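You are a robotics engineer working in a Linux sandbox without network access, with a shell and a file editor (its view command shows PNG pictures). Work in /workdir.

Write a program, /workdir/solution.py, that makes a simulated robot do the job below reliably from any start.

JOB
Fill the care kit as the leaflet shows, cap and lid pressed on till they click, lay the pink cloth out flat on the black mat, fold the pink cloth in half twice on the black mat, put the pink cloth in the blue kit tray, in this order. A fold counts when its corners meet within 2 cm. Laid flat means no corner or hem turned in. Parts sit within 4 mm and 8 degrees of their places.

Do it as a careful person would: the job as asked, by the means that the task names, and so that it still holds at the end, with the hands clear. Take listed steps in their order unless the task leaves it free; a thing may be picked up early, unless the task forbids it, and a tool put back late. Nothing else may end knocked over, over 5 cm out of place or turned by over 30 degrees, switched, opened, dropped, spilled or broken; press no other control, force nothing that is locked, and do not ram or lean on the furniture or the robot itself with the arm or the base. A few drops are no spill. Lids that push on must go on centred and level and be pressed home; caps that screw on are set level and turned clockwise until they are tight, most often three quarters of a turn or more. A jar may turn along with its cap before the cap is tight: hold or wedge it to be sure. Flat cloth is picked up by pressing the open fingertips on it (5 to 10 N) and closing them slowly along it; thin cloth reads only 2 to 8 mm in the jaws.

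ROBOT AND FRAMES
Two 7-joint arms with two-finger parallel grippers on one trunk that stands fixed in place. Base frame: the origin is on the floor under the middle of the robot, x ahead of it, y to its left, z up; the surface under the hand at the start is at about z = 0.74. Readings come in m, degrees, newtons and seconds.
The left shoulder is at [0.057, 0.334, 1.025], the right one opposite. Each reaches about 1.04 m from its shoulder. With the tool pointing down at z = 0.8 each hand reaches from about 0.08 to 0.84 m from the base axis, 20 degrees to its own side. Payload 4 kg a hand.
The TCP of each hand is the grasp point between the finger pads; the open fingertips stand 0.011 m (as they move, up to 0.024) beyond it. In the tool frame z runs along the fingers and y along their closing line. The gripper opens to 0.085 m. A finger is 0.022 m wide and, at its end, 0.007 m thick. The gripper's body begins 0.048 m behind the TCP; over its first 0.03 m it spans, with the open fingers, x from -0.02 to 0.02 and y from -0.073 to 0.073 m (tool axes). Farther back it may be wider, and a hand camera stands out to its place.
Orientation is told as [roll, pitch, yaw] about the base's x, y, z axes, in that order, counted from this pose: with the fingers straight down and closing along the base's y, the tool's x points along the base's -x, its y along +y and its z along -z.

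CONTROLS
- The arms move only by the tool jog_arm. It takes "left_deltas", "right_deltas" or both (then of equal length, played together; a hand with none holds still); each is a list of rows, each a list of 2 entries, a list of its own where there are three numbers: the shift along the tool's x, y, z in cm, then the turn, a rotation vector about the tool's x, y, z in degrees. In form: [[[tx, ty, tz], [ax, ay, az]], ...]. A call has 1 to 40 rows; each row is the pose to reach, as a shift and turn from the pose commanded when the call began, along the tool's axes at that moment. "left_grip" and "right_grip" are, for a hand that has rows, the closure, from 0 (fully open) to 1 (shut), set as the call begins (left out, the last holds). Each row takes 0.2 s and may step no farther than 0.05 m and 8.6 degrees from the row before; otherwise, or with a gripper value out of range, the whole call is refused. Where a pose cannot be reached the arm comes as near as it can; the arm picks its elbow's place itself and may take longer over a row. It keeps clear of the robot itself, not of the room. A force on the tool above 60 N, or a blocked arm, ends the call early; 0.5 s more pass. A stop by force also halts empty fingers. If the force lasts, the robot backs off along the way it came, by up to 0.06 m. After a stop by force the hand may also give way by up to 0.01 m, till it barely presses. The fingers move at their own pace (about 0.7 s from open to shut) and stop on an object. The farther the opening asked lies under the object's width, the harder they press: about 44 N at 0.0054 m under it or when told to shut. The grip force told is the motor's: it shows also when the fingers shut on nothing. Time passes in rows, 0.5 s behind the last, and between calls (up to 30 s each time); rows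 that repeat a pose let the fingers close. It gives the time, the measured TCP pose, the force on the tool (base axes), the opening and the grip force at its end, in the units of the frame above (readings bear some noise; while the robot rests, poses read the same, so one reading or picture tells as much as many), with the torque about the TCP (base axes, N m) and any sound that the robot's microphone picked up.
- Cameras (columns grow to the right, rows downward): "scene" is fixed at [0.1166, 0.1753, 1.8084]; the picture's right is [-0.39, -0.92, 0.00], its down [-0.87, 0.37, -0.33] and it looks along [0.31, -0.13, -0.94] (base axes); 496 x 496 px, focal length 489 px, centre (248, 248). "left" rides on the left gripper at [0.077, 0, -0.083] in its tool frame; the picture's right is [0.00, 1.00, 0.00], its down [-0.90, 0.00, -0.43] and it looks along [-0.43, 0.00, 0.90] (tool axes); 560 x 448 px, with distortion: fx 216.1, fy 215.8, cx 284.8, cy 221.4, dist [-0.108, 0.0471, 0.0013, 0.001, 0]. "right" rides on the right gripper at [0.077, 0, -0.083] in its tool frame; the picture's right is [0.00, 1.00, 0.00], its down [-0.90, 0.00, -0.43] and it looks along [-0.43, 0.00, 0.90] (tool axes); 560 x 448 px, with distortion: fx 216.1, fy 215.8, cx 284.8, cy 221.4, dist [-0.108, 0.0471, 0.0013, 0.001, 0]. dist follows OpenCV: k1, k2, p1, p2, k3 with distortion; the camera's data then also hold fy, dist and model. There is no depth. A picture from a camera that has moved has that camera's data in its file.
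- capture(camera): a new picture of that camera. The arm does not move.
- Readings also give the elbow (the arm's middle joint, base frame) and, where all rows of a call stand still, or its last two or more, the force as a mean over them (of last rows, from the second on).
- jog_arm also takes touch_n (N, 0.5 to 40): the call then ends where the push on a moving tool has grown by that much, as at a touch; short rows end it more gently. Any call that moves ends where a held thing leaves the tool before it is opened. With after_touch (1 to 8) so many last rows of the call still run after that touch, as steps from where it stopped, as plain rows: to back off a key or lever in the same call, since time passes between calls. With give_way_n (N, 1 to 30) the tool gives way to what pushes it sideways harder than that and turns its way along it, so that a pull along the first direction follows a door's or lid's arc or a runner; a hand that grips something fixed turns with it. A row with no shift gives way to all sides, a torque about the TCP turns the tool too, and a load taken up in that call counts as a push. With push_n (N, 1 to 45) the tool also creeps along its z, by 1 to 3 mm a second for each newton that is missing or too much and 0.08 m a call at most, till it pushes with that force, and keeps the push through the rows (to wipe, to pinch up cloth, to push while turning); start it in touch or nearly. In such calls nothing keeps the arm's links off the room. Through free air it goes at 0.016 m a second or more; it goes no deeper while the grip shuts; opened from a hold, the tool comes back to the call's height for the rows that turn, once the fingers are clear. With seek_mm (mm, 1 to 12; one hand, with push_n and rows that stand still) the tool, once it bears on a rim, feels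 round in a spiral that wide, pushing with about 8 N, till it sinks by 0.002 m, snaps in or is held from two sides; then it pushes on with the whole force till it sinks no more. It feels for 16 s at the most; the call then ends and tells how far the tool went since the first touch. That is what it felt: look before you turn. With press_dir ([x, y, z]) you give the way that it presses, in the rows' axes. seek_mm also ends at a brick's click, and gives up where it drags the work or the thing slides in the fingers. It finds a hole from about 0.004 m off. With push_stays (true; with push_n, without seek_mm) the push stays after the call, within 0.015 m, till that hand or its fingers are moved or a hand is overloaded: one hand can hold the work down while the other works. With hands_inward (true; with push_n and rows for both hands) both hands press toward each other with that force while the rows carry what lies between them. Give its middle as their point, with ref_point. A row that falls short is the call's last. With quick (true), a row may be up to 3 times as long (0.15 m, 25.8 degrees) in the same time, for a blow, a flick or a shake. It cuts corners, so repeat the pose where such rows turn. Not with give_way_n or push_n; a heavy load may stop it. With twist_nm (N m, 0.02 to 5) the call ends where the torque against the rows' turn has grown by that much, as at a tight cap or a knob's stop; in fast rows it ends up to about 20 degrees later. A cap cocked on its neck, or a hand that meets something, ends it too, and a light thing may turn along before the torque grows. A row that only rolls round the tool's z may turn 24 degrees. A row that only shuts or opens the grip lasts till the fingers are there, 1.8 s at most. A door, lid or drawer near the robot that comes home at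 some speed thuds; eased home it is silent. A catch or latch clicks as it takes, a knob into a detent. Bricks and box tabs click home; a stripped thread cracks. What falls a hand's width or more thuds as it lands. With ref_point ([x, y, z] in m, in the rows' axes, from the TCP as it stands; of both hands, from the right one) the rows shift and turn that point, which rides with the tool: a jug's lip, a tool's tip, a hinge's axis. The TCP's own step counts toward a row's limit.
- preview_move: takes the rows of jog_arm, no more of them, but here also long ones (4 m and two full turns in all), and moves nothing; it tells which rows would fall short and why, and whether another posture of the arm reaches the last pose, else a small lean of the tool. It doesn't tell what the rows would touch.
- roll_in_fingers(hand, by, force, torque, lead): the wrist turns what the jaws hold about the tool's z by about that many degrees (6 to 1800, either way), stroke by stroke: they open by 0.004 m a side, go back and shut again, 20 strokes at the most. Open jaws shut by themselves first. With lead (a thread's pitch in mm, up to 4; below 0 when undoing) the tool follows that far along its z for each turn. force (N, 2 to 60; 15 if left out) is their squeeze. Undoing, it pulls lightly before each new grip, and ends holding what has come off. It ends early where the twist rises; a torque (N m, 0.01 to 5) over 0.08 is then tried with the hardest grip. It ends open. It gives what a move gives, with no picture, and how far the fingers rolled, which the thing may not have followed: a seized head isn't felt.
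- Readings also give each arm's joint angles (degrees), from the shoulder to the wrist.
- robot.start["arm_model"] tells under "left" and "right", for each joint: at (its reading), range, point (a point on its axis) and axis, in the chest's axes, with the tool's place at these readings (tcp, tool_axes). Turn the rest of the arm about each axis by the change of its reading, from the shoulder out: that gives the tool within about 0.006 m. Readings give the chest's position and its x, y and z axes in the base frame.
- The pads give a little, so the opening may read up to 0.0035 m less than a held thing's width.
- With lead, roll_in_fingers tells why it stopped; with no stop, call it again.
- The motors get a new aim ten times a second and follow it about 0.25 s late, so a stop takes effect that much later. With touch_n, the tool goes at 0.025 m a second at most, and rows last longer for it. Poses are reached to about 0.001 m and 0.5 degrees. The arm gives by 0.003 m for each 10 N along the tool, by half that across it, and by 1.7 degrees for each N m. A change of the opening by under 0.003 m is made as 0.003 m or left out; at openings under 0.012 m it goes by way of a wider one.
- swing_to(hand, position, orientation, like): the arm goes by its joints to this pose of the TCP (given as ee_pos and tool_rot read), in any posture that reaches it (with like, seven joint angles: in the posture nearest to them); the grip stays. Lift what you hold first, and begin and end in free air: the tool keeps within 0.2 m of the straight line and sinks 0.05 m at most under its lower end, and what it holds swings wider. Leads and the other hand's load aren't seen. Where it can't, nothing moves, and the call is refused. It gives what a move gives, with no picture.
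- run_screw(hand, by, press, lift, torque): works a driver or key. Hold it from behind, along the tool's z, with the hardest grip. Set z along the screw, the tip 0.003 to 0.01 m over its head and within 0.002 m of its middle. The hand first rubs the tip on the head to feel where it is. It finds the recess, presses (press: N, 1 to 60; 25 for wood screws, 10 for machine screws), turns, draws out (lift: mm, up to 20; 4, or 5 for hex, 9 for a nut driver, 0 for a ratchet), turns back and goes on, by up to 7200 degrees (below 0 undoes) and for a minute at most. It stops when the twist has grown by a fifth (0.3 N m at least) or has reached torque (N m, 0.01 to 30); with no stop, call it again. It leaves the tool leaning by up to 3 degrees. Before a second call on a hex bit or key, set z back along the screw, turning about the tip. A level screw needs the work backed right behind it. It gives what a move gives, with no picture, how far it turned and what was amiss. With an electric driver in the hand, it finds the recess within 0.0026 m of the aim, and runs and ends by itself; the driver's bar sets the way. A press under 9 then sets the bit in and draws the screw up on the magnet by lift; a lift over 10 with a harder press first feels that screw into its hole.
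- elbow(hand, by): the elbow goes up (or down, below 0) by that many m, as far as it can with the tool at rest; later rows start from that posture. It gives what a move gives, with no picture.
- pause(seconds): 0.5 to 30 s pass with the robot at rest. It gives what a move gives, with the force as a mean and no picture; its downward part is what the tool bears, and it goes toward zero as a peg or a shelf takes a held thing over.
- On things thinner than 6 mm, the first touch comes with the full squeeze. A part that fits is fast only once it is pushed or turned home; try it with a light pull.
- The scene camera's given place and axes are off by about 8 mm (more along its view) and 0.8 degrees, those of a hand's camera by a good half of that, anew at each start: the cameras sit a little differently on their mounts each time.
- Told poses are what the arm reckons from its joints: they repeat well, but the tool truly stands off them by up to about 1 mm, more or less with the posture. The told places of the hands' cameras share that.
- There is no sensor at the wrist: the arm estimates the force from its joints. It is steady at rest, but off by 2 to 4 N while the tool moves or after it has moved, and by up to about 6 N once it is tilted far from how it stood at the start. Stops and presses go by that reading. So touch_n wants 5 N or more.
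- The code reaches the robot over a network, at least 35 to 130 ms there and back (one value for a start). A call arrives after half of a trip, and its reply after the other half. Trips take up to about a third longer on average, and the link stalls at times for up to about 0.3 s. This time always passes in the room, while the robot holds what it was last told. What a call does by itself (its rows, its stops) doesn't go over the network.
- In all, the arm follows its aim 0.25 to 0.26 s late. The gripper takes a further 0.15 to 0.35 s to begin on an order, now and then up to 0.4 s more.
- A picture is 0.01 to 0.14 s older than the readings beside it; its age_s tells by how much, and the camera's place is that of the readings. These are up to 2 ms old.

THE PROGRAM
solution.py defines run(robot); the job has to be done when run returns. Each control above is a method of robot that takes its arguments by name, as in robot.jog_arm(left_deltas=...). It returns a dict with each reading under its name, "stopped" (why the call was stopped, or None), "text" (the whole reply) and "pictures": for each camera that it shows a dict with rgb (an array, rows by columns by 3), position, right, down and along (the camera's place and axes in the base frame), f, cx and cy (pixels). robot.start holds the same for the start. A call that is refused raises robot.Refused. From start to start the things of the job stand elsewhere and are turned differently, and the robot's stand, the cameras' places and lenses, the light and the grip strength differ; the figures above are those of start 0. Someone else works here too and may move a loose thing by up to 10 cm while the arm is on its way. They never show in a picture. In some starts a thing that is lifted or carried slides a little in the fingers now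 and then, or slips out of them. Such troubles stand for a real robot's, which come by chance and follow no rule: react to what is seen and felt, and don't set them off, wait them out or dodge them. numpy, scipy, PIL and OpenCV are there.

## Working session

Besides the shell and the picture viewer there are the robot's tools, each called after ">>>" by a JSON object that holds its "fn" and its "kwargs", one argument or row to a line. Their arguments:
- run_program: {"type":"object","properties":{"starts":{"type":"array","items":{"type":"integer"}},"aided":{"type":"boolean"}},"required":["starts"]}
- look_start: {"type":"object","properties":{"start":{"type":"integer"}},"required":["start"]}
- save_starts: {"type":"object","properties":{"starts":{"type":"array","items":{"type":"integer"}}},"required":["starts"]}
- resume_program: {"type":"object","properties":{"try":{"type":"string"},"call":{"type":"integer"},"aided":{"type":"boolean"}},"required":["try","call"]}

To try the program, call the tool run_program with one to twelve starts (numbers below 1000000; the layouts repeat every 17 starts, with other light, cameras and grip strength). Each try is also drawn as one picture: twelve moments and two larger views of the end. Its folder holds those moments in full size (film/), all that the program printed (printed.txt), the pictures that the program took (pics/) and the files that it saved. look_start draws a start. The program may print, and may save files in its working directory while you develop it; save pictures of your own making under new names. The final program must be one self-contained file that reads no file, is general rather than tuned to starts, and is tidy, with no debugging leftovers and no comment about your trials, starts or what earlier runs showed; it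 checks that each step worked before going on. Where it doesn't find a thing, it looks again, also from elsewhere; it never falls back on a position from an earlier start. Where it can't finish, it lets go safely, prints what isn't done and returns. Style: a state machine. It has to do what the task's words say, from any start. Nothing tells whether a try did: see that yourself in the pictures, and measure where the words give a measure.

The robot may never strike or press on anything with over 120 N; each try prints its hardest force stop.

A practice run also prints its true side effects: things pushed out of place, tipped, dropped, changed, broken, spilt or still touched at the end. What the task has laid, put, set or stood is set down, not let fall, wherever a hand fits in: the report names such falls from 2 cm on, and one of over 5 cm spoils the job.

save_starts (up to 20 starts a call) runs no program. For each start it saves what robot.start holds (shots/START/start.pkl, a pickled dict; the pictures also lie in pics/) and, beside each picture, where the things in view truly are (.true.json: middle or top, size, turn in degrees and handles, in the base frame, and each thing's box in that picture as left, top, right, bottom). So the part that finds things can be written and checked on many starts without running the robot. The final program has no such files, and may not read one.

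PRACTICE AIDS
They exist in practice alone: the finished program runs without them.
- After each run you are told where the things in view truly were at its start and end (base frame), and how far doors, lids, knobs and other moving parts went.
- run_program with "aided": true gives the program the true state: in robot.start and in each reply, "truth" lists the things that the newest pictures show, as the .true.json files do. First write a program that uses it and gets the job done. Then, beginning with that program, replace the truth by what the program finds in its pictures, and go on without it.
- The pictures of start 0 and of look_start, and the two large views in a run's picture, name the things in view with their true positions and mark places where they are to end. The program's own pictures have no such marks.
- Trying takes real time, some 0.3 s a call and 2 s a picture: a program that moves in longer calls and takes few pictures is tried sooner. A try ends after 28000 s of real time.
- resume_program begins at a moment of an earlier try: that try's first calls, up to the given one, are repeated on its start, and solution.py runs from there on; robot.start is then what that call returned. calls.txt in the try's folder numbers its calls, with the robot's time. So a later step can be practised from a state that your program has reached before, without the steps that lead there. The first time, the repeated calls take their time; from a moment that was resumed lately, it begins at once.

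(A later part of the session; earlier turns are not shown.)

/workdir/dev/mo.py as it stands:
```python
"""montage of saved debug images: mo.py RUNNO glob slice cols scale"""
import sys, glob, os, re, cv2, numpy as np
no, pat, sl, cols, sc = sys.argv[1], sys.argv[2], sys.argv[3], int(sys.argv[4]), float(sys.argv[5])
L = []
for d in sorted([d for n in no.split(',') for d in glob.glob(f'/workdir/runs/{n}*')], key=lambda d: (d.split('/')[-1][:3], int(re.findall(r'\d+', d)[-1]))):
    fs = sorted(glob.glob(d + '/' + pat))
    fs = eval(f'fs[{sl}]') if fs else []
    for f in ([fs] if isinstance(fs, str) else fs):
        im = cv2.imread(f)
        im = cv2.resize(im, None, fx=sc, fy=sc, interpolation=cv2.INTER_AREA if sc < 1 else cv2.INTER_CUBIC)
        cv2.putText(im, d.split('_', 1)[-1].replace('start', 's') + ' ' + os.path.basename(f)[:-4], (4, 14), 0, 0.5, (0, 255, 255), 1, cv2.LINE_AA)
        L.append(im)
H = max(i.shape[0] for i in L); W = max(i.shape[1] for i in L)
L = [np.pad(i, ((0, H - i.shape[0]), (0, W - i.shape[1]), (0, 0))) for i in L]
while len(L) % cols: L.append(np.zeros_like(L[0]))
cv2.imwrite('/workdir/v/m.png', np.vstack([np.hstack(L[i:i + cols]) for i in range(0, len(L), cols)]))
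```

>>> {"fn": "run_program", "kwargs": {
  "starts": [1,2,3,4,6,7,8,11,12,13],
  "aided": true
}}

```text
start 1: the program ran to its end; ended at 126 s after 59 calls; force stops 0; side effects: kit cloth on the floor; picture: runs/049_start1/film.png
truly, at the start (base frame, m): blue mist bottle middle [0.64, -0.586, 0.784], turned -158.0 degrees; red dust blower middle [0.722, -0.47, 0.784], turned 14.0 degrees; silver polish tin middle [0.545, -0.452, 0.755], turned -79.0 degrees; brown dropper bottle middle [0.488, -0.604, 0.774], turned -97.0 degrees; green swab tube middle [0.77, -0.336, 0.773], turned 16.0 degrees; yellow port brush middle [0.413, -0.551, 0.77], turned 40.0 degrees; orange pump cap middle [0.761, -0.394, 0.754], turned -22.0 degrees; purple tin lid middle [0.464, -0.476, 0.745], turned 54.0 degrees; pink cloth middle [0.831, 0.167, 0.76], its own corners [[0.852, 0.05, 0.764], [0.859, 0.173, 0.743], [0.851, 0.292, 0.741], [0.747, 0.095, 0.741]], 32% lying open; black mat top [0.582, 0.08, 0.74], turned -90.0 degrees; kit case top [0.622, -0.26, 0.744], turned -90.0 degrees; black loudspeaker middle [0.555, -0.861, 0.756], turned -90.0 degrees; copper backed screen middle [0.597, -0.775, 0.754], turned -90.0 degrees; wide parts rest middle [0.597, -0.725, 0.746], turned -90.0 degrees; pocketed middle frame middle [0.597, -0.675, 0.756], turned -90.0 degrees; blue kit tray middle [0.575, -0.26, 0.752], turned -90.0 degrees
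truly, at the end (base frame, m): blue mist bottle middle [0.64, -0.586, 0.784], turned -158.0 degrees; red dust blower middle [0.722, -0.47, 0.784], turned 14.0 degrees; silver polish tin middle [0.545, -0.452, 0.755], turned -79.0 degrees; brown dropper bottle middle [0.488, -0.604, 0.774], turned -97.0 degrees; green swab tube middle [0.77, -0.336, 0.773], turned 16.0 degrees; yellow port brush middle [0.413, -0.551, 0.77], turned 40.0 degrees; orange pump cap middle [0.761, -0.394, 0.754], turned -22.0 degrees; purple tin lid middle [0.464, -0.476, 0.745], turned 54.0 degrees; pink cloth middle [0.362, -0.001, 0.013], its own corners [[0.448, -0.035, 0.009], [0.388, 0.135, 0.008], [0.233, 0.006, 0.054], [0.285, 0.007, 0.001]], 39% lying open; black mat top [0.582, 0.08, 0.74], turned -90.0 degrees; kit case top [0.622, -0.26, 0.744], turned -90.0 degrees; blue kit tray middle [0.575, -0.26, 0.752], turned -90.0 degrees
29 S P0.8/1.7

start 2: the program ran to its end; ended at 488 s after 225 calls; force stops 0; side effects: none; picture: runs/049_start2/film.png
truly, at the start (base frame, m): blue mist bottle middle [0.28, -0.267, 0.784], turned -163.0 degrees; red dust blower middle [0.71, -0.289, 0.784], turned 144.0 degrees; silver polish tin middle [0.548, -0.338, 0.755], turned -1.0 degrees; brown dropper bottle middle [0.396, -0.37, 0.774], turned 179.0 degrees; green swab tube middle [0.798, -0.334, 0.773], turned 42.0 degrees; yellow port brush middle [0.572, -0.26, 0.77], turned -81.0 degrees; orange pump cap middle [0.325, -0.25, 0.754], turned 180.0 degrees; purple tin lid middle [0.44, -0.256, 0.745], turned -171.0 degrees; pink cloth middle [0.828, 0.313, 0.758], its own corners [[0.852, 0.198, 0.759], [0.85, 0.307, 0.741], [0.872, 0.452, 0.741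], [0.739, 0.273, 0.741]], 33% lying open; black mat top [0.482, 0.23, 0.74], turned -90.0 degrees; kit case top [0.522, -0.11, 0.744], turned -90.0 degrees; blue kit tray middle [0.475, -0.11, 0.752], turned -90.0 degrees; pocketed middle frame middle [0.497, -0.525, 0.756], turned -90.0 degrees; care kit leaflet middle [0.796, -0.019, 0.873], turned -93.0 degrees; wide parts rest middle [0.497, -0.575, 0.746], turned -90.0 degrees
truly, at the end (base frame, m): blue mist bottle middle [0.28, -0.267, 0.784], turned -163.0 degrees; red dust blower middle [0.71, -0.289, 0.784], turned 144.0 degrees; silver polish tin middle [0.548, -0.338, 0.755], turned -1.0 degrees; brown dropper bottle middle [0.396, -0.37, 0.774], turned 179.0 degrees; green swab tube middle [0.798, -0.334, 0.773], turned 42.0 degrees; yellow port brush middle [0.572, -0.26, 0.77], turned -81.0 degrees; orange pump cap middle [0.325, -0.25, 0.754], turned 180.0 degrees; purple tin lid middle [0.44, -0.256, 0.745], turned -171.0 degrees; pink cloth middle [0.475, 0.239, 0.741], its own corners [[0.324, 0.103, 0.741], [0.331, 0.384, 0.741], [0.625, 0.384, 0.75], [0.615, 0.09, 0.751]], 98% lying open; black mat top [0.482, 0.23, 0.74], turned -90.0 degrees; kit case top [0.522, -0.11, 0.744], turned -90.0 degrees; pocketed middle frame middle [0.497, -0.525, 0.756], turned -90.0 degrees; wide parts rest middle [0.497, -0.575, 0.746], turned -90.0 degrees; copper backed screen middle [0.497, -0.625, 0.754], turned -90.0 degrees; blue kit tray middle [0.475, -0.11, 0.752], turned -90.0 degrees; black loudspeaker middle [0.455, -0.711, 0.756], turned -90.0 degrees
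P1.6/2.1 97 5/0 5/35 96 sweep2.5 87 pin-1 P2.1/1.6 97 5/50 8/35 90 pin2 90 pat P2.1/2.1 95 8/65 3/50 96 sweep2.5 97 pin2

start 3: the program ran to its end; ended at 425 s after 196 calls; force stops 0; side effects: none; picture: runs/049_start3/film.png
truly, at the start (base frame, m): blue mist bottle middle [0.835, -0.209, 0.784], turned 68.0 degrees; red dust blower middle [0.511, -0.242, 0.784], turned 96.0 degrees; silver polish tin middle [0.466, -0.376, 0.755], turned 104.0 degrees; brown dropper bottle middle [0.673, -0.3, 0.774], turned -28.0 degrees; green swab tube middle [0.73, -0.399, 0.773], turned 77.0 degrees; yellow port brush middle [0.748, -0.28, 0.77], turned -160.0 degrees; orange pump cap middle [0.724, -0.223, 0.754], turned -98.0 degrees; purple tin lid middle [0.425, -0.245, 0.745], turned 171.0 degrees; pink cloth middle [0.874, 0.356, 0.759], its own corners [[0.921, 0.249, 0.772], [0.9, 0.357, 0.741], [0.894, 0.495, 0.741], [0.794, 0.322, 0.741]], 32% lying open; black mat top [0.582, 0.28, 0.74], turned -90.0 degrees; kit case top [0.622, -0.06, 0.744], turned -90.0 degrees; blue kit tray middle [0.575, -0.06, 0.752], turned -90.0 degrees; pocketed middle frame middle [0.597, -0.475, 0.756], turned -90.0 degrees; wide parts rest middle [0.597, -0.525, 0.746], turned -90.0 degrees
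truly, at the end (base frame, m): blue mist bottle middle [0.835, -0.209, 0.784], turned 68.0 degrees; red dust blower middle [0.511, -0.242, 0.784], turned 96.0 degrees; silver polish tin middle [0.466, -0.376, 0.755], turned 104.0 degrees; brown dropper bottle middle [0.673, -0.3, 0.774], turned -28.0 degrees; green swab tube middle [0.73, -0.399, 0.773], turned 77.0 degrees; yellow port brush middle [0.748, -0.28, 0.77], turned -160.0 degrees; orange pump cap middle [0.724, -0.223, 0.754], turned -98.0 degrees; purple tin lid middle [0.425, -0.245, 0.745], turned 171.0 degrees; pink cloth middle [0.559, 0.292, 0.741], its own corners [[0.691, 0.15, 0.746], [0.692, 0.412, 0.741], [0.416, 0.442, 0.742], [0.419, 0.162, 0.741]], 97% lying open; black mat top [0.582, 0.28, 0.74], turned -90.0 degrees; kit case top [0.622, -0.06, 0.744], turned -90.0 degrees; pocketed middle frame middle [0.597, -0.475, 0.756], turned -90.0 degrees; wide parts rest middle [0.597, -0.525, 0.746], turned -90.0 degrees; copper backed screen middle [0.597, -0.575, 0.754], turned -90.0 degrees; care kit leaflet middle [0.931, 0.066, 0.873], turned -87.0 degrees; black loudspeaker middle [0.555, -0.661, 0.756], turned -90.0 degrees
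 97 5/35 8/65 96 pin2 95 pat P1.5/1.5 95 8/65 3/35 91 pin0 P0.8/1.5 92 P2.0/1.5 98 5/50 5/50 98 sweep2.5 98 pat P2.0/0.0

start 4: the program ran to its end; ended at 426 s after 190 calls; force stops 0; side effects: none; picture: runs/049_start4/film.png
truly, at the start (base frame, m): blue mist bottle middle [0.667, -0.325, 0.784], turned 26.0 degrees; red dust blower middle [0.36, -0.464, 0.784], turned -122.0 degrees; silver polish tin middle [0.509, -0.419, 0.755], turned -106.0 degrees; brown dropper bottle middle [0.722, -0.363, 0.774], turned 138.0 degrees; green swab tube middle [0.343, -0.313, 0.773], turned 98.0 degrees; yellow port brush middle [0.407, -0.317, 0.77], turned -125.0 degrees; orange pump cap middle [0.391, -0.373, 0.754], turned 13.0 degrees; purple tin lid middle [0.433, -0.427, 0.745], turned 180.0 degrees; pink cloth middle [0.724, 0.288, 0.76], its own corners [[0.809, 0.225, 0.753], [0.75, 0.307, 0.741], [0.715, 0.411, 0.741], [0.663, 0.206, 0.741]], 31% lying open; black mat top [0.432, 0.18, 0.74], turned -90.0 degrees; kit case top [0.472, -0.16, 0.744], turned -90.0 degrees; blue kit tray middle [0.425, -0.16, 0.752], turned -90.0 degrees; care kit leaflet middle [0.756, -0.023, 0.873], turned -92.0 degrees; pocketed middle frame middle [0.447, -0.575, 0.756], turned -90.0 degrees
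truly, at the end (base frame, m): blue mist bottle middle [0.667, -0.325, 0.784], turned 26.0 degrees; red dust blower middle [0.36, -0.464, 0.784], turned -122.0 degrees; silver polish tin middle [0.509, -0.419, 0.755], turned -106.0 degrees; brown dropper bottle middle [0.722, -0.363, 0.774], turned 138.0 degrees; green swab tube middle [0.343, -0.313, 0.773], turned 98.0 degrees; yellow port brush middle [0.407, -0.317, 0.77], turned -125.0 degrees; orange pump cap middle [0.391, -0.373, 0.754], turned 13.0 degrees; purple tin lid middle [0.433, -0.427, 0.745], turned 180.0 degrees; pink cloth middle [0.401, 0.16, 0.753], its own corners [[0.285, 0.115, 0.741], [0.349, 0.156, 0.741], [0.454, 0.3, 0.753], [0.403, 0.17, 0.762]], 32% lying open; black mat top [0.432, 0.18, 0.74], turned -90.0 degrees; kit case top [0.472, -0.16, 0.744], turned -90.0 degrees; pocketed middle frame middle [0.447, -0.575, 0.756], turned -90.0 degrees; care kit leaflet middle [0.756, -0.023, 0.873], turned -92.0 degrees; wide parts rest middle [0.447, -0.625, 0.746], turned -90.0 degrees; blue kit tray middle [0.425, -0.16, 0.752], turned -90.0 degrees; copper backed screen middle [0.447, -0.675, 0.754], turned -90.0 degrees
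 5/65 S 91 P2.0/0.0 90 S 88 P2.0/1.7 92 3/50 3/35 95 sweep4 97 sweep4 P1.7/1.7 95 5/0 5/35 97 pin0 97 pin2 P1.4/1.7 18 S

start 6: the program ran to its end; ended at 462 s after 200 calls; force stops 0; side effects: none; picture: runs/049_start6/film.png
truly, at the start (base frame, m): blue mist bottle middle [0.586, -0.287, 0.784], turned 28.0 degrees; red dust blower middle [0.652, -0.44, 0.784], turned -96.0 degrees; silver polish tin middle [0.735, -0.428, 0.755], turned 74.0 degrees; brown dropper bottle middle [0.643, -0.256, 0.774], turned -45.0 degrees; green swab tube middle [0.421, -0.387, 0.773], turned 37.0 degrees; yellow port brush middle [0.515, -0.356, 0.77], turned 163.0 degrees; orange pump cap middle [0.465, -0.431, 0.754], turned -83.0 degrees; purple tin lid middle [0.457, -0.255, 0.745], turned 7.0 degrees; pink cloth middle [0.96, 0.333, 0.761], its own corners [[1.028, 0.234, 0.753], [0.98, 0.332, 0.74], [0.984, 0.478, 0.742], [0.868, 0.281, 0.741]], 32% lying open; black mat top [0.582, 0.23, 0.74], turned -90.0 degrees; kit case top [0.622, -0.11, 0.744], turned -90.0 degrees; pocketed middle frame middle [0.597, -0.525, 0.756], turned -90.0 degrees; blue kit tray middle [0.575, -0.11, 0.752], turned -90.0 degrees; wide parts rest middle [0.597, -0.575, 0.746], turned -90.0 degrees; copper backed screen middle [0.597, -0.625, 0.754], turned -90.0 degrees; care kit leaflet middle [0.884, -0.18, 0.873], turned -93.0 degrees
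truly, at the end (base frame, m): blue mist bottle middle [0.586, -0.287, 0.784], turned 28.0 degrees; red dust blower middle [0.652, -0.44, 0.784], turned -96.0 degrees; silver polish tin middle [0.735, -0.428, 0.755], turned 74.0 degrees; brown dropper bottle middle [0.643, -0.256, 0.774], turned -45.0 degrees; green swab tube middle [0.421, -0.387, 0.773], turned 37.0 degrees; yellow port brush middle [0.515, -0.356, 0.77], turned 163.0 degrees; orange pump cap middle [0.465, -0.431, 0.754], turned -83.0 degrees; purple tin lid middle [0.457, -0.255, 0.745], turned 7.0 degrees; pink cloth middle [0.603, 0.245, 0.741], its own corners [[0.741, 0.088, 0.742], [0.752, 0.365, 0.75], [0.465, 0.406, 0.741], [0.465, 0.114, 0.741]], 91% lying open; black mat top [0.582, 0.23, 0.74], turned -90.0 degrees; kit case top [0.622, -0.11, 0.744], turned -90.0 degrees; pocketed middle frame middle [0.597, -0.525, 0.756], turned -90.0 degrees; wide parts rest middle [0.597, -0.575, 0.746], turned -90.0 degrees; copper backed screen middle [0.597, -0.625, 0.754], turned -90.0 degrees; blue kit tray middle [0.575, -0.11, 0.752], turned -90.0 degrees
.9/1.5 94 8/50 8/65 98 sweep2.5 98 pin2 P1.5/1.5 96 8/50 8/50 96 sweep2.5 92 pin0 P1.5/1.5 94 5/65 5/35 92 pin0 89 pin-1

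start 7: the program ran to its end; ended at 421 s after 183 calls; force stops 0; side effects: none; picture: runs/049_start7/film.png
truly, at the start (base frame, m): blue mist bottle middle [0.324, -0.234, 0.784], turned 68.0 degrees; red dust blower middle [0.413, -0.37, 0.784], turned -85.0 degrees; silver polish tin middle [0.631, -0.389, 0.755], turned -41.0 degrees; brown dropper bottle middle [0.426, -0.211, 0.774], turned -167.0 degrees; green swab tube middle [0.523, -0.308, 0.773], turned 111.0 degrees; yellow port brush middle [0.483, -0.362, 0.77], turned 118.0 degrees; orange pump cap middle [0.473, -0.301, 0.754], turned 45.0 degrees; purple tin lid middle [0.547, -0.244, 0.745], turned 81.0 degrees; pink cloth middle [0.862, 0.345, 0.761], its own corners [[0.897, 0.233, 0.752], [0.886, 0.343, 0.741], [0.912, 0.476, 0.741], [0.768, 0.304, 0.741]], 31% lying open; black mat top [0.482, 0.28, 0.74], turned -90.0 degrees; kit case top [0.522, -0.06, 0.744], turned -90.0 degrees; blue kit tray middle [0.475, -0.06, 0.752], turned -90.0 degrees; pocketed middle frame middle [0.497, -0.475, 0.756], turned -90.0 degrees; care kit leaflet middle [0.788, -0.079, 0.873], turned -89.0 degrees; wide parts rest middle [0.497, -0.525, 0.746], turned -90.0 degrees; copper backed screen middle [0.497, -0.575, 0.754], turned -90.0 degrees
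truly, at the end (base frame, m): blue mist bottle middle [0.324, -0.234, 0.784], turned 68.0 degrees; red dust blower middle [0.413, -0.37, 0.784], turned -85.0 degrees; silver polish tin middle [0.631, -0.389, 0.755], turned -41.0 degrees; brown dropper bottle middle [0.426, -0.211, 0.774], turned -167.0 degrees; green swab tube middle [0.523, -0.308, 0.773], turned 111.0 degrees; yellow port brush middle [0.483, -0.362, 0.77], turned 118.0 degrees; orange pump cap middle [0.473, -0.301, 0.754], turned 45.0 degrees; purple tin lid middle [0.547, -0.244, 0.745], turned 81.0 degrees; pink cloth middle [0.416, 0.328, 0.748], its own corners [[0.357, 0.259, 0.741], [0.563, 0.363, 0.751], [0.328, 0.377, 0.759], [0.289, 0.344, 0.741]], 55% lying open; black mat top [0.482, 0.28, 0.74], turned -90.0 degrees; kit case top [0.522, -0.06, 0.744], turned -90.0 degrees; blue kit tray middle [0.475, -0.06, 0.752], turned -90.0 degrees; pocketed middle frame middle [0.497, -0.475, 0.756], turned -90.0 degrees; wide parts rest middle [0.497, -0.525, 0.746], turned -90.0 degrees; copper backed screen middle [0.497, -0.575, 0.754], turned -90.0 degrees; black loudspeaker middle [0.455, -0.661, 0.756], turned -90.0 degrees
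8/35 91 pat 91 pin2 P2.1/2.1 95 3/65 3/35 85 pin0 96 pin-1 P2.1/1.5 98 5/50 5/35 98 sweep2.5 98 pat P2.1/2.1 3/65 3/50 S

start 8: the program ran to its end; ended at 515 s after 226 calls; force stops 0; side effects: none; picture: runs/049_start8/film.png
truly, at the start (base frame, m): blue mist bottle middle [0.402, -0.414, 0.784], turned -170.0 degrees; red dust blower middle [0.828, -0.475, 0.784], turned -179.0 degrees; silver polish tin middle [0.51, -0.429, 0.755], turned 70.0 degrees; brown dropper bottle middle [0.593, -0.489, 0.774], turned 94.0 degrees; green swab tube middle [0.481, -0.512, 0.773], turned 101.0 degrees; yellow port brush middle [0.425, -0.539, 0.77], turned 131.0 degrees; orange pump cap middle [0.721, -0.572, 0.754], turned -76.0 degrees; purple tin lid middle [0.675, -0.474, 0.745], turned -156.0 degrees; pink cloth middle [0.903, 0.204, 0.759], its own corners [[0.99, 0.128, 0.76], [0.929, 0.209, 0.743], [0.917, 0.306, 0.762], [0.836, 0.125, 0.741]], 28% lying open; black mat top [0.582, 0.08, 0.74], turned -90.0 degrees; kit case top [0.622, -0.26, 0.744], turned -90.0 degrees; blue kit tray middle [0.575, -0.26, 0.752], turned -90.0 degrees; pocketed middle frame middle [0.597, -0.675, 0.756], turned -90.0 degrees
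truly, at the end (base frame, m): blue mist bottle middle [0.402, -0.414, 0.784], turned -170.0 degrees; red dust blower middle [0.828, -0.475, 0.784], turned -179.0 degrees; silver polish tin middle [0.51, -0.429, 0.755], turned 70.0 degrees; brown dropper bottle middle [0.593, -0.489, 0.774], turned 94.0 degrees; green swab tube middle [0.481, -0.512, 0.773], turned 101.0 degrees; yellow port brush middle [0.425, -0.539, 0.77], turned 131.0 degrees; orange pump cap middle [0.721, -0.572, 0.754], turned -76.0 degrees; purple tin lid middle [0.675, -0.474, 0.745], turned -156.0 degrees; pink cloth middle [0.553, 0.065, 0.741], its own corners [[0.683, -0.072, 0.741], [0.686, 0.206, 0.762], [0.404, 0.187, 0.741], [0.421, -0.079, 0.741]], 92% lying open; black mat top [0.582, 0.08, 0.74], turned -90.0 degrees; kit case top [0.622, -0.26, 0.744], turned -90.0 degrees; blue kit tray middle [0.575, -0.26, 0.752], turned -90.0 degrees
pat P1.6/1.6 95 3/50 3/50 78 pin-1 81 pin0 P1.6/2.0 97 3/35 8/35 89 pin2 89 sweep4 P2.0/1.6 95 5/65 5/35 96 pin2 89 pin0

start 11: the program ran to its end; ended at 510 s after 222 calls; force stops 1, the hardest at 80 N; side effects: none; picture: runs/049_start11/film.png
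truly, at the start (base frame, m): blue mist bottle middle [0.368, -0.262, 0.784], turned -133.0 degrees; red dust blower middle [0.824, -0.315, 0.784], turned 137.0 degrees; silver polish tin middle [0.478, -0.391, 0.755], turned -115.0 degrees; brown dropper bottle middle [0.466, -0.25, 0.774], turned -156.0 degrees; green swab tube middle [0.539, -0.226, 0.773], turned 137.0 degrees; yellow port brush middle [0.374, -0.356, 0.77], turned 154.0 degrees; orange pump cap middle [0.637, -0.395, 0.754], turned 55.0 degrees; purple tin lid middle [0.616, -0.251, 0.745], turned -87.0 degrees; pink cloth middle [0.857, 0.332, 0.757], its own corners [[0.944, 0.227, 0.744], [0.908, 0.349, 0.743], [0.921, 0.439, 0.741], [0.73, 0.319, 0.741]], 37% lying open; black mat top [0.532, 0.28, 0.74], turned -90.0 degrees; kit case top [0.572, -0.06, 0.744], turned -90.0 degrees; blue kit tray middle [0.525, -0.06, 0.752], turned -90.0 degrees; care kit leaflet middle [0.862, 0.058, 0.873], turned -82.0 degrees
truly, at the end (base frame, m): blue mist bottle middle [0.368, -0.262, 0.784], turned -133.0 degrees; red dust blower middle [0.824, -0.315, 0.784], turned 137.0 degrees; silver polish tin middle [0.478, -0.391, 0.755], turned -115.0 degrees; brown dropper bottle middle [0.466, -0.25, 0.774], turned -156.0 degrees; green swab tube middle [0.539, -0.226, 0.773], turned 137.0 degrees; yellow port brush middle [0.374, -0.356, 0.77], turned 154.0 degrees; orange pump cap middle [0.637, -0.395, 0.754], turned 55.0 degrees; purple tin lid middle [0.616, -0.251, 0.745], turned -87.0 degrees; pink cloth middle [0.56, 0.31, 0.741], its own corners [[0.699, 0.157, 0.748], [0.703, 0.431, 0.761], [0.419, 0.463, 0.741], [0.418, 0.175, 0.741]], 95% lying open; black mat top [0.532, 0.28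, 0.74], turned -90.0 degrees; kit case top [0.572, -0.06, 0.744], turned -90.0 degrees; pocketed middle frame middle [0.547, -0.475, 0.756], turned -90.0 degrees; wide parts rest middle [0.547, -0.525, 0.746], turned -90.0 degrees; copper backed screen middle [0.547, -0.575, 0.754], turned -90.0 degrees; black loudspeaker middle [0.505, -0.661, 0.756], turned -90.0 degrees; small parts rest middle [0.547, -0.683, 0.746], turned -90.0 degrees
 P2.1/1.6 95 5/65 8/50 95 pat 87 pin-1 P1.6/2.1 96 5/65 8/35 96 sweep4 90 pin0 P2.1/2.1 95 8/65 8/65 97 sweep2.5 92 pin0

start 12: the program ran to its end; ended at 464 s after 205 calls; force stops 0; side effects: none; picture: runs/049_start12/film.png
truly, at the start (base frame, m): blue mist bottle middle [0.566, -0.272, 0.784], turned -126.0 degrees; red dust blower middle [0.46, -0.328, 0.784], turned 35.0 degrees; silver polish tin middle [0.444, -0.408, 0.755], turned 92.0 degrees; brown dropper bottle middle [0.299, -0.151, 0.774], turned -7.0 degrees; green swab tube middle [0.317, -0.41, 0.773], turned -74.0 degrees; yellow port brush middle [0.734, -0.315, 0.77], turned -111.0 degrees; orange pump cap middle [0.662, -0.205, 0.754], turned -152.0 degrees; purple tin lid middle [0.599, -0.349, 0.745], turned -19.0 degrees; pink cloth middle [0.851, 0.3, 0.76], its own corners [[0.894, 0.207, 0.777], [0.865, 0.294, 0.741], [0.86, 0.417, 0.741], [0.784, 0.211, 0.741]], 31% lying open; black mat top [0.482, 0.23, 0.74], turned -90.0 degrees; kit case top [0.522, -0.11, 0.744], turned -90.0 degrees; blue kit tray middle [0.475, -0.11, 0.752], turned -90.0 degrees; care kit leaflet middle [0.809, -0.058, 0.873], turned -93.0 degrees; pocketed middle frame middle [0.497, -0.525, 0.756], turned -90.0 degrees
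truly, at the end (base frame, m): blue mist bottle middle [0.566, -0.272, 0.784], turned -126.0 degrees; red dust blower middle [0.46, -0.328, 0.784], turned 35.0 degrees; silver polish tin middle [0.444, -0.408, 0.755], turned 92.0 degrees; brown dropper bottle middle [0.299, -0.151, 0.774], turned -7.0 degrees; green swab tube middle [0.317, -0.41, 0.773], turned -74.0 degrees; yellow port brush middle [0.734, -0.315, 0.77], turned -111.0 degrees; orange pump cap middle [0.662, -0.205, 0.754], turned -152.0 degrees; purple tin lid middle [0.599, -0.349, 0.745], turned -19.0 degrees; pink cloth middle [0.47, 0.245, 0.742], its own corners [[0.308, 0.114, 0.741], [0.347, 0.374, 0.741], [0.625, 0.367, 0.748], [0.594, 0.099, 0.752]], 96% lying open; black mat top [0.482, 0.23, 0.74], turned -90.0 degrees; kit case top [0.522, -0.11, 0.744], turned -90.0 degrees; pocketed middle frame middle [0.497, -0.525, 0.756], turned -90.0 degrees; wide parts rest middle [0.497, -0.575, 0.746], turned -90.0 degrees; copper backed screen middle [0.497, -0.625, 0.754], turned -90.0 degrees; blue kit tray middle [0.475, -0.11, 0.752], turned -90.0 degrees; black loudspeaker middle [0.455, -0.711, 0.756], turned -90.0 degrees
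3/2.1 96 5/35 8/65 96 pat 88 pin-1 P1.7/1.7 95 8/65 8/35 97 sweep4 96 pin0 P2.1/1.7 89 3/50 3/50 89 pat 89 pin0 P1.7/1.7

start 13: the program ran to its end; ended at 489 s after 210 calls; force stops 0; side effects: none; picture: runs/049_start13/film.png
truly, at the start (base frame, m): blue mist bottle middle [0.414, -0.303, 0.784], turned -168.0 degrees; red dust blower middle [0.722, -0.327, 0.784], turned 10.0 degrees; silver polish tin middle [0.465, -0.237, 0.755], turned -38.0 degrees; brown dropper bottle middle [0.58, -0.281, 0.774], turned -66.0 degrees; green swab tube middle [0.382, -0.113, 0.773], turned -156.0 degrees; yellow port brush middle [0.647, -0.263, 0.77], turned -47.0 degrees; orange pump cap middle [0.575, -0.377, 0.754], turned -152.0 degrees; purple tin lid middle [0.489, -0.345, 0.745], turned 131.0 degrees; pink cloth middle [0.9, 0.337, 0.762], its own corners [[0.965, 0.258, 0.758], [0.909, 0.336, 0.74], [0.902, 0.441, 0.758], [0.836, 0.232, 0.741]], 30% lying open; black mat top [0.582, 0.28, 0.74], turned -90.0 degrees; kit case top [0.622, -0.06, 0.744], turned -90.0 degrees; blue kit tray middle [0.575, -0.06, 0.752], turned -90.0 degrees; pocketed middle frame middle [0.597, -0.475, 0.756], turned -90.0 degrees; wide parts rest middle [0.597, -0.525, 0.746], turned -90.0 degrees; copper backed screen middle [0.597, -0.575, 0.754], turned -90.0 degrees
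truly, at the end (base frame, m): blue mist bottle middle [0.414, -0.303, 0.784], turned -168.0 degrees; red dust blower middle [0.722, -0.327, 0.784], turned 10.0 degrees; silver polish tin middle [0.465, -0.237, 0.755], turned -38.0 degrees; brown dropper bottle middle [0.58, -0.281, 0.774], turned -66.0 degrees; green swab tube middle [0.382, -0.113, 0.773], turned -156.0 degrees; yellow port brush middle [0.647, -0.263, 0.77], turned -47.0 degrees; orange pump cap middle [0.575, -0.377, 0.754], turned -152.0 degrees; purple tin lid middle [0.489, -0.345, 0.745], turned 131.0 degrees; pink cloth middle [0.56, 0.273, 0.741], its own corners [[0.419, 0.135, 0.741], [0.419, 0.423, 0.741], [0.708, 0.404, 0.747], [0.701, 0.125, 0.752]], 97% lying open; black mat top [0.582, 0.28, 0.74], turned -90.0 degrees; kit case top [0.622, -0.06, 0.744], turned -90.0 degrees; pocketed middle frame middle [0.597, -0.475, 0.756], turned -90.0 degrees; wide parts rest middle [0.597, -0.525, 0.746], turned -90.0 degrees; copper backed screen middle [0.597, -0.575, 0.754], turned -90.0 degrees; black loudspeaker middle [0.555, -0.661, 0.756], turned -90.0 degrees
1 P2.1/1.6 80 8/65 3/50 P1.6/1.6 5/65 8/65 sweep2.5 pin2 P2.3/1.6 96 5/65 3/35 98 sweep2.5 P1.6/2.1 97 5/35 3/35 95 pin0
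```

```bash
cd /workdir; grep -h -E "^REL" runs/049*/log.txt | sed 's/REL //; s/ a0=/ </' | sort -t' ' -k1,1 -k2,2 -k3,3 | cut -d' ' -f1-4,6,8-11; grep -h -E "^TOUCH" runs/049*/log.txt | cut -d' ' -f2-9 | sort; grep -v "cloth \[" runs/049_start1/log.txt | tail -22 | cut -c1-330 | head -14; grep -B2 -i -E "force.*(stop|above)|80" runs/049_start11/log.txt | grep -B2 -i "stop" | cut -c1-400 | head -8
```

```text
flip=0 h=3 len=35 jaw=1.6 c2 err=16 z=11 a=0.97 open=0.99
flip=0 h=5 len=0 jaw=1.6 c2 err=25 z=15 a=0.97 open=0.99
flip=0 h=5 len=0 jaw=1.7 c1 err=29 z=20 a=0.95 open=0.95
flip=0 h=5 len=35 jaw=1.7 c0 err=31 z=17 a=0.95 open=0.95
flip=0 h=5 len=35 jaw=2.1 c3 err=12 z=6 a=0.97 open=0.99
flip=0 h=5 len=50 jaw=1.5 c0 err=5 z=3 a=0.98 open=0.99
flip=0 h=5 len=50 jaw=2.0 c1 err=19 z=2 a=0.98 open=0.99
flip=0 h=8 len=35 jaw=2.0 c3 err=17 z=6 a=0.97 open=0.99
flip=0 h=8 len=50 jaw=2.0 c1 err=71 z=8 a=0.57 open=0.57
flip=0 h=8 len=50 jaw=2.5 c3 err=62 z=1 a=0.57 open=0.57
flip=1 h=3 len=35 jaw=1.5 c0 err=10 z=5 a=0.95 open=0.96
flip=1 h=3 len=35 jaw=1.6 c0 err=6 z=1 a=0.96 open=0.99
flip=1 h=3 len=35 jaw=1.7 c0 err=21 z=17 a=0.92 open=0.93
flip=1 h=3 len=35 jaw=1.7 c3 err=17 z=13 a=0.91 open=0.93
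flip=1 h=3 len=35 jaw=2.1 c0 err=20 z=9 a=0.95 open=0.97
flip=1 h=3 len=35 jaw=2.3 c3 err=21 z=13 a=0.98 open=1.0
flip=1 h=3 len=35 jaw=2.3 c3 err=27 z=13 a=0.97 open=1.0
flip=1 h=3 len=50 jaw=0.0 c0 err=128 z=1 a=0.56 open=0.56
flip=1 h=3 len=50 jaw=1.6 c2 err=9 z=6 a=0.95 open=0.98
flip=1 h=3 len=50 jaw=1.6 c0 err=63 z=40 a=0.80 open=0.82
flip=1 h=3 len=50 jaw=1.7 c0 err=24 z=17 a=0.89 open=0.91
flip=1 h=3 len=50 jaw=2.0 c1 err=41 z=25 a=0.92 open=0.93
flip=1 h=3 len=50 jaw=2.0 c3 err=10 z=4 a=0.95 open=0.98
flip=1 h=3 len=50 jaw=2.1 c1 err=68 z=9 a=0.89 open=0.91
flip=1 h=3 len=50 jaw=2.1 c3 err=17 z=11 a=0.95 open=0.96
flip=1 h=3 len=65 jaw=1.6 c0 err=34 z=18 a=0.91 open=0.94
flip=1 h=3 len=65 jaw=1.6 c3 err=17 z=10 a=0.96 open=0.98
flip=1 h=3 len=65 jaw=2.1 c1 err=26 z=20 a=0.95 open=0.97
flip=1 h=3 len=65 jaw=2.1 c1 err=86 z=9 a=0.56 open=0.56
flip=1 h=5 len=35 jaw=1.5 c0 err=18 z=5 a=0.94 open=0.97
flip=1 h=5 len=35 jaw=1.5 c3 err=21 z=14 a=0.98 open=1.0
flip=1 h=5 len=35 jaw=1.6 c2 err=8 z=5 a=0.97 open=1.0
flip=1 h=5 len=35 jaw=1.6 c2 err=9 z=5 a=0.96 open=0.98
flip=1 h=5 len=35 jaw=1.6 c0 err=12 z=4 a=0.95 open=0.98
flip=1 h=5 len=35 jaw=2.0 c2 err=7 z=1 a=0.97 open=0.98
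flip=1 h=5 len=35 jaw=2.3 c1 err=33 z=21 a=0.96 open=0.98
flip=1 h=5 len=35 jaw=2.3 c3 err=28 z=16 a=0.96 open=0.98
flip=1 h=5 len=50 jaw=1.7 c2 err=54 z=20 a=0.91 open=0.93
flip=1 h=5 len=50 jaw=2.0 c1 err=42 z=24 a=0.91 open=0.94
flip=1 h=5 len=50 jaw=2.1 c1 err=44 z=19 a=0.97 open=1.0
flip=1 h=5 len=50 jaw=2.1 c2 err=19 z=14 a=0.98 open=1.0
flip=1 h=5 len=65 jaw=1.5 c1 err=22 z=16 a=0.94 open=0.97
flip=1 h=5 len=65 jaw=1.6 c2 err=20 z=16 a=0.97 open=0.98
flip=1 h=5 len=65 jaw=1.6 c2 err=8 z=2 a=0.96 open=0.97
flip=1 h=5 len=65 jaw=2.0 c1 err=31 z=23 a=0.95 open=0.98
flip=1 h=5 len=65 jaw=2.1 c1 err=34 z=21 a=0.95 open=0.96
flip=1 h=5 len=65 jaw=2.3 c1 err=45 z=14 a=0.96 open=0.99
flip=1 h=5 len=65 jaw=2.4 c3 err=96 z=22 a=0.87 open=0.88
flip=1 h=8 len=35 jaw=1.5 c3 err=30 z=12 a=0.91 open=0.92
flip=1 h=8 len=35 jaw=1.6 c0 err=7 z=1 a=0.97 open=1.0
flip=1 h=8 len=35 jaw=1.7 c2 err=20 z=9 a=0.87 open=0.88
flip=1 h=8 len=35 jaw=1.7 c3 err=31 z=18 a=0.95 open=0.97
flip=1 h=8 len=35 jaw=2.1 c2 err=34 z=22 a=0.91 open=0.92
flip=1 h=8 len=35 jaw=2.3 c3 err=29 z=17 a=0.96 open=0.97
flip=1 h=8 len=50 jaw=1.5 c2 err=21 z=15 a=0.96 open=0.96
flip=1 h=8 len=50 jaw=1.5 c3 err=27 z=11 a=0.96 open=0.96
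flip=1 h=8 len=50 jaw=1.6 c0 err=17 z=14 a=0.95 open=0.96
flip=1 h=8 len=50 jaw=1.9 c1 err=40 z=16 a=0.94 open=0.97
flip=1 h=8 len=65 jaw=1.5 c1 err=27 z=13 a=0.95 open=0.96
flip=1 h=8 len=65 jaw=1.5 c2 err=20 z=16 a=0.96 open=0.98
flip=1 h=8 len=65 jaw=1.5 c0 err=19 z=13 a=0.94 open=0.97
flip=1 h=8 len=65 jaw=1.5 c3 err=8 z=2 a=0.97 open=0.98
flip=1 h=8 len=65 jaw=1.6 c2 err=21 z=14 a=0.98 open=0.99
flip=1 h=8 len=65 jaw=1.6 c3 err=18 z=11 a=0.98 open=0.99
flip=1 h=8 len=65 jaw=1.6 c3 err=24 z=11 a=0.97 open=0.98
flip=1 h=8 len=65 jaw=1.7 c2 err=26 z=16 a=0.95 open=0.97
flip=1 h=8 len=65 jaw=1.7 c0 err=23 z=13 a=0.96 open=0.98
flip=1 h=8 len=65 jaw=2.1 c1 err=27 z=20 a=0.95 open=0.96
flip=1 h=8 len=65 jaw=2.1 c1 err=52 z=2 a=0.80 open=0.82
flip=1 h=8 len=65 jaw=2.1 c2 err=11 z=8 a=0.98 open=1.0
flip=1 h=8 len=65 jaw=2.1 c2 err=26 z=19 a=0.95 open=0.96
flip=1 h=8 len=65 jaw=2.1 c0 err=21 z=14 a=0.95 open=0.96
pat c0 err 44->43 z 18->18 a 0.90->0.91
pat c1 err 20->15 z 2->5 a 0.98->0.98
pat c1 err 33->29 z 21->14 a 0.96->0.96
pat c1 err 34->33 z 21->21 a 0.95->0.95
pat c1 err 34->34 z 1->1 a 0.96->0.96
pat c1 err 68->68 z 9->9 a 0.89->0.89
pat c2 err 20->20 z 14->14 a 0.98->0.98
pat c2 err 22->21 z 8->4 a 0.91->0.91
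pat c2 err 34->25 z 22->17 a 0.91->0.91
pat c3 err 13->13 z 2->2 a 0.96->0.95
pat c3 err 14->15 z 5->7 a 0.90->0.90
pin-1 c0 err 17->12 z 14->9 a 0.95->0.87
pin-1 c0 err 23->5 z 13->4 a 0.96->0.88
pin-1 c0 err 24->3 z 5->2 a 0.92->0.89
pin-1 c0 err 41->3 z 7->2 a 0.85->0.96
pin-1 c1 err 15->3 z 1->1 a 0.94->0.90
pin-1 c1 err 34->45 z 1->1 a 0.95->0.78
pin-1 c2 err 13->8 z 9->7 a 0.98->0.91
pin-1 c2 err 20->9 z 12->7 a 0.96->0.87
pin-1 c3 err 28->13 z 16->11 a 0.96->0.90
pin0 c0 err 22->8 z 15->8 a 0.97->0.92
pin0 c0 err 24->8 z 17->8 a 0.89->0.89
pin0 c0 err 31->12 z 17->12 a 0.95->0.97
pin0 c0 err 35->20 z 1->1 a 0.78->0.81
pin0 c1 err 12->5 z 1->1 a 0.96->0.90
pin0 c1 err 22->11 z 16->10 a 0.94->0.92
pin0 c1 err 26->26 z 20->9 a 0.95->0.85
pin0 c1 err 42->20 z 24->18 a 0.91->0.90
pin0 c2 err 14->2 z 1->1 a 0.95->0.91
pin0 c2 err 21->11 z 15->10 a 0.96->0.92
pin0 c3 err 15->12 z 3->1 a 0.96->0.89
pin0 c3 err 17->12 z 10->10 a 0.96->0.91
pin0 c3 err 21->12 z 13->11 a 0.98->0.98
pin0 c3 err 27->12 z 16->11 a 0.97->0.96
pin0 c3 err 27->13 z 13->12 a 0.97->0.95
pin2 c0 err 12->12 z 5->4 a 0.98->0.98
pin2 c0 err 31->28 z 1->1 a 0.91->0.91
pin2 c1 err 16->15 z 2->5 a 0.97->0.96
pin2 c1 err 31->28 z 23->22 a 0.95->0.96
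pin2 c1 err 33->26 z 21->20 a 0.97->0.97
pin2 c1 err 44->20 z 19->17 a 0.97->0.90
pin2 c2 err 20->14 z 16->12 a 0.97->0.97
pin2 c2 err 54->32 z 20->16 a 0.91->0.94
pin2 c3 err 16->13 z 11->11 a 0.96->0.97
pin2 c3 err 17->15 z 6->7 a 0.97->0.89
sweep2.5 c1 err 27->24 z 20->21 a 0.95->0.97
sweep2.5 c1 err 34->37 z 1->1 a 0.97->0.96
sweep2.5 c1 err 40->25 z 16->20 a 0.94->0.98
sweep2.5 c1 err 45->34 z 14->20 a 0.96->0.98
sweep2.5 c2 err 20->4 z 14->2 a 0.98->0.98
sweep2.5 c2 err 21->19 z 14->14 a 0.98->0.98
sweep2.5 c2 err 26->9 z 19->9 a 0.95->0.96
sweep2.5 c3 err 21->13 z 14->11 a 0.98->0.98
sweep2.5 c3 err 24->19 z 11->11 a 0.97->0.97
sweep2.5 c3 err 27->16 z 11->11 a 0.96->0.96
sweep4 c1 err 35->35 z 1->1 a 0.95->0.97
sweep4 c1 err 41->31 z 25->23 a 0.92->0.95
sweep4 c2 err 34->25 z 13->9 a 0.89->0.89
sweep4 c3 err 18->12 z 11->12 a 0.98->0.99
sweep4 c3 err 29->18 z 17->14 a 0.96->0.96
sweep4 c3 err 30->16 z 14->3 a 0.95->0.97
STATE recover t=100.8 wall=206
  #46 t=102.4 {'left_grip': 0.53, 'right_grip': 0.53} l [379.0, 177.8, 1089.5] [-0.1, 0.0, -110.0] F=[-0.4, 0.5, -1.4] w=39.9/0.0 r [377.0, -44.3, 1089.5] [0.0, 0.0, -86.8] F=[0.7, 0.7, 0.0] w=39.7/0.1 
  #47 t=103.4 {} l [379.0, 177.8, 1089.5] [-0.1, 0.0, -110.0] F=[-0.3, 0.6, -1.1] w=39.9/0.1 
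  #48 t=104.3 {} r [376.9, -44.3, 1089.5] [0.0, 0.0, -86.8] F=[0.6, 0.7, 0.1] w=39.7/0.0 
  #49 t=107.3 {} r [399.7, -400.6, 1050.7] [0.1, 19.8, -159.9] F=[0.0, 1.0, 1.6] w=39.7/0.1 
  #50 t=110.9 {'left_grip': 0.0} l [517.9, 81.6, 1066.7] [-0.2, 7.8, 179.9] F=[0.1, 0.5, -0.9] w=85.3/0.1 
  #51 capture left
    cloth_shape None
  #52 t=113.5 {'left_grip': 0.0} l [691.6, 182.0, 1050.9] [-0.1, 27.1, 179.8] F=[0.3, 0.0, -0.7] w=85.3/0.1 
  #53 capture left
    cloth_shape None
  #54 t=117.6 {'left_grip': 0.0} l [533.2, -236.0, 1060.1] [12.0, 17.0, -179.8] F=[-0.2, -0.5, -0.3] w=85.3/0.0 
  #55 capture left
    cloth_shape None
  #75 t=167.6 {} l [618.6, 393.4, 771.8] [0.6, 0.7, -44.9] F=[0.5, -0.5, -0.6] w=2.1/34.9 r [615.7, 151.7, 773.3] [-0.2, 6.1, -135.7] F=[0.2, 0.3, 0.1] w=1.6/34.6 
      cloth [[85, -127, 9], [92, 106, 7], [-176, 121, 1], [-150, -170, 1]] 0.92
  #76 t=169.1 {} l [619.5, 389.0, 772.6] [0.4, 0.1, -45.2] F=[-0.1, -1.8, -0.5] w=2.1/34.3 r [654.0, 144.1, 767.4] [-3.7, 9.0, -144.0] F=[0.3, 1.9, 3.0] w=1.6/34.6 stops so far: 1, the hardest at 80 N stopped in row 5 (right hand): the force on the tool passed its limit at 80 N (the readings are from after the stop); the commanded pose is now the measured one
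      cloth [[124, -133, 3], [92, 101, 8], [-162, 87, 1], [-96, -195, 1]] 0.86
Interrupted: stopped in row 5 (right hand): the force on the tool passed its limit at 80 N (the readings are from after the stop); the commanded pose is now the measured one
STATE recover t=169.1 wall=389
  #77 t=170.5 {'left_grip': 0.53, 'right_grip': 0.53} l [619.4, 390.0, 771.8] [0.2, 0.6, -45.1] F=[0.4, -0.7, -0.1] w=40.0/0.0 r [653.9, 144.0, 766.4] [-3.7, 9.1, -143.9] F=[-1.1, 1.9, 3.1] w=39.5/0.0 stops so far: 1, the hardest at 80 N
      cloth [[124, -141, 19], [118, 94, 18], [-155, 86, 1], [-96, -195, 1]] 0.9
```

```bash
cd /workdir && python3 dev/mo.py 049 'cl_*' ':' 10 0.9
```

```text
(no output)
```

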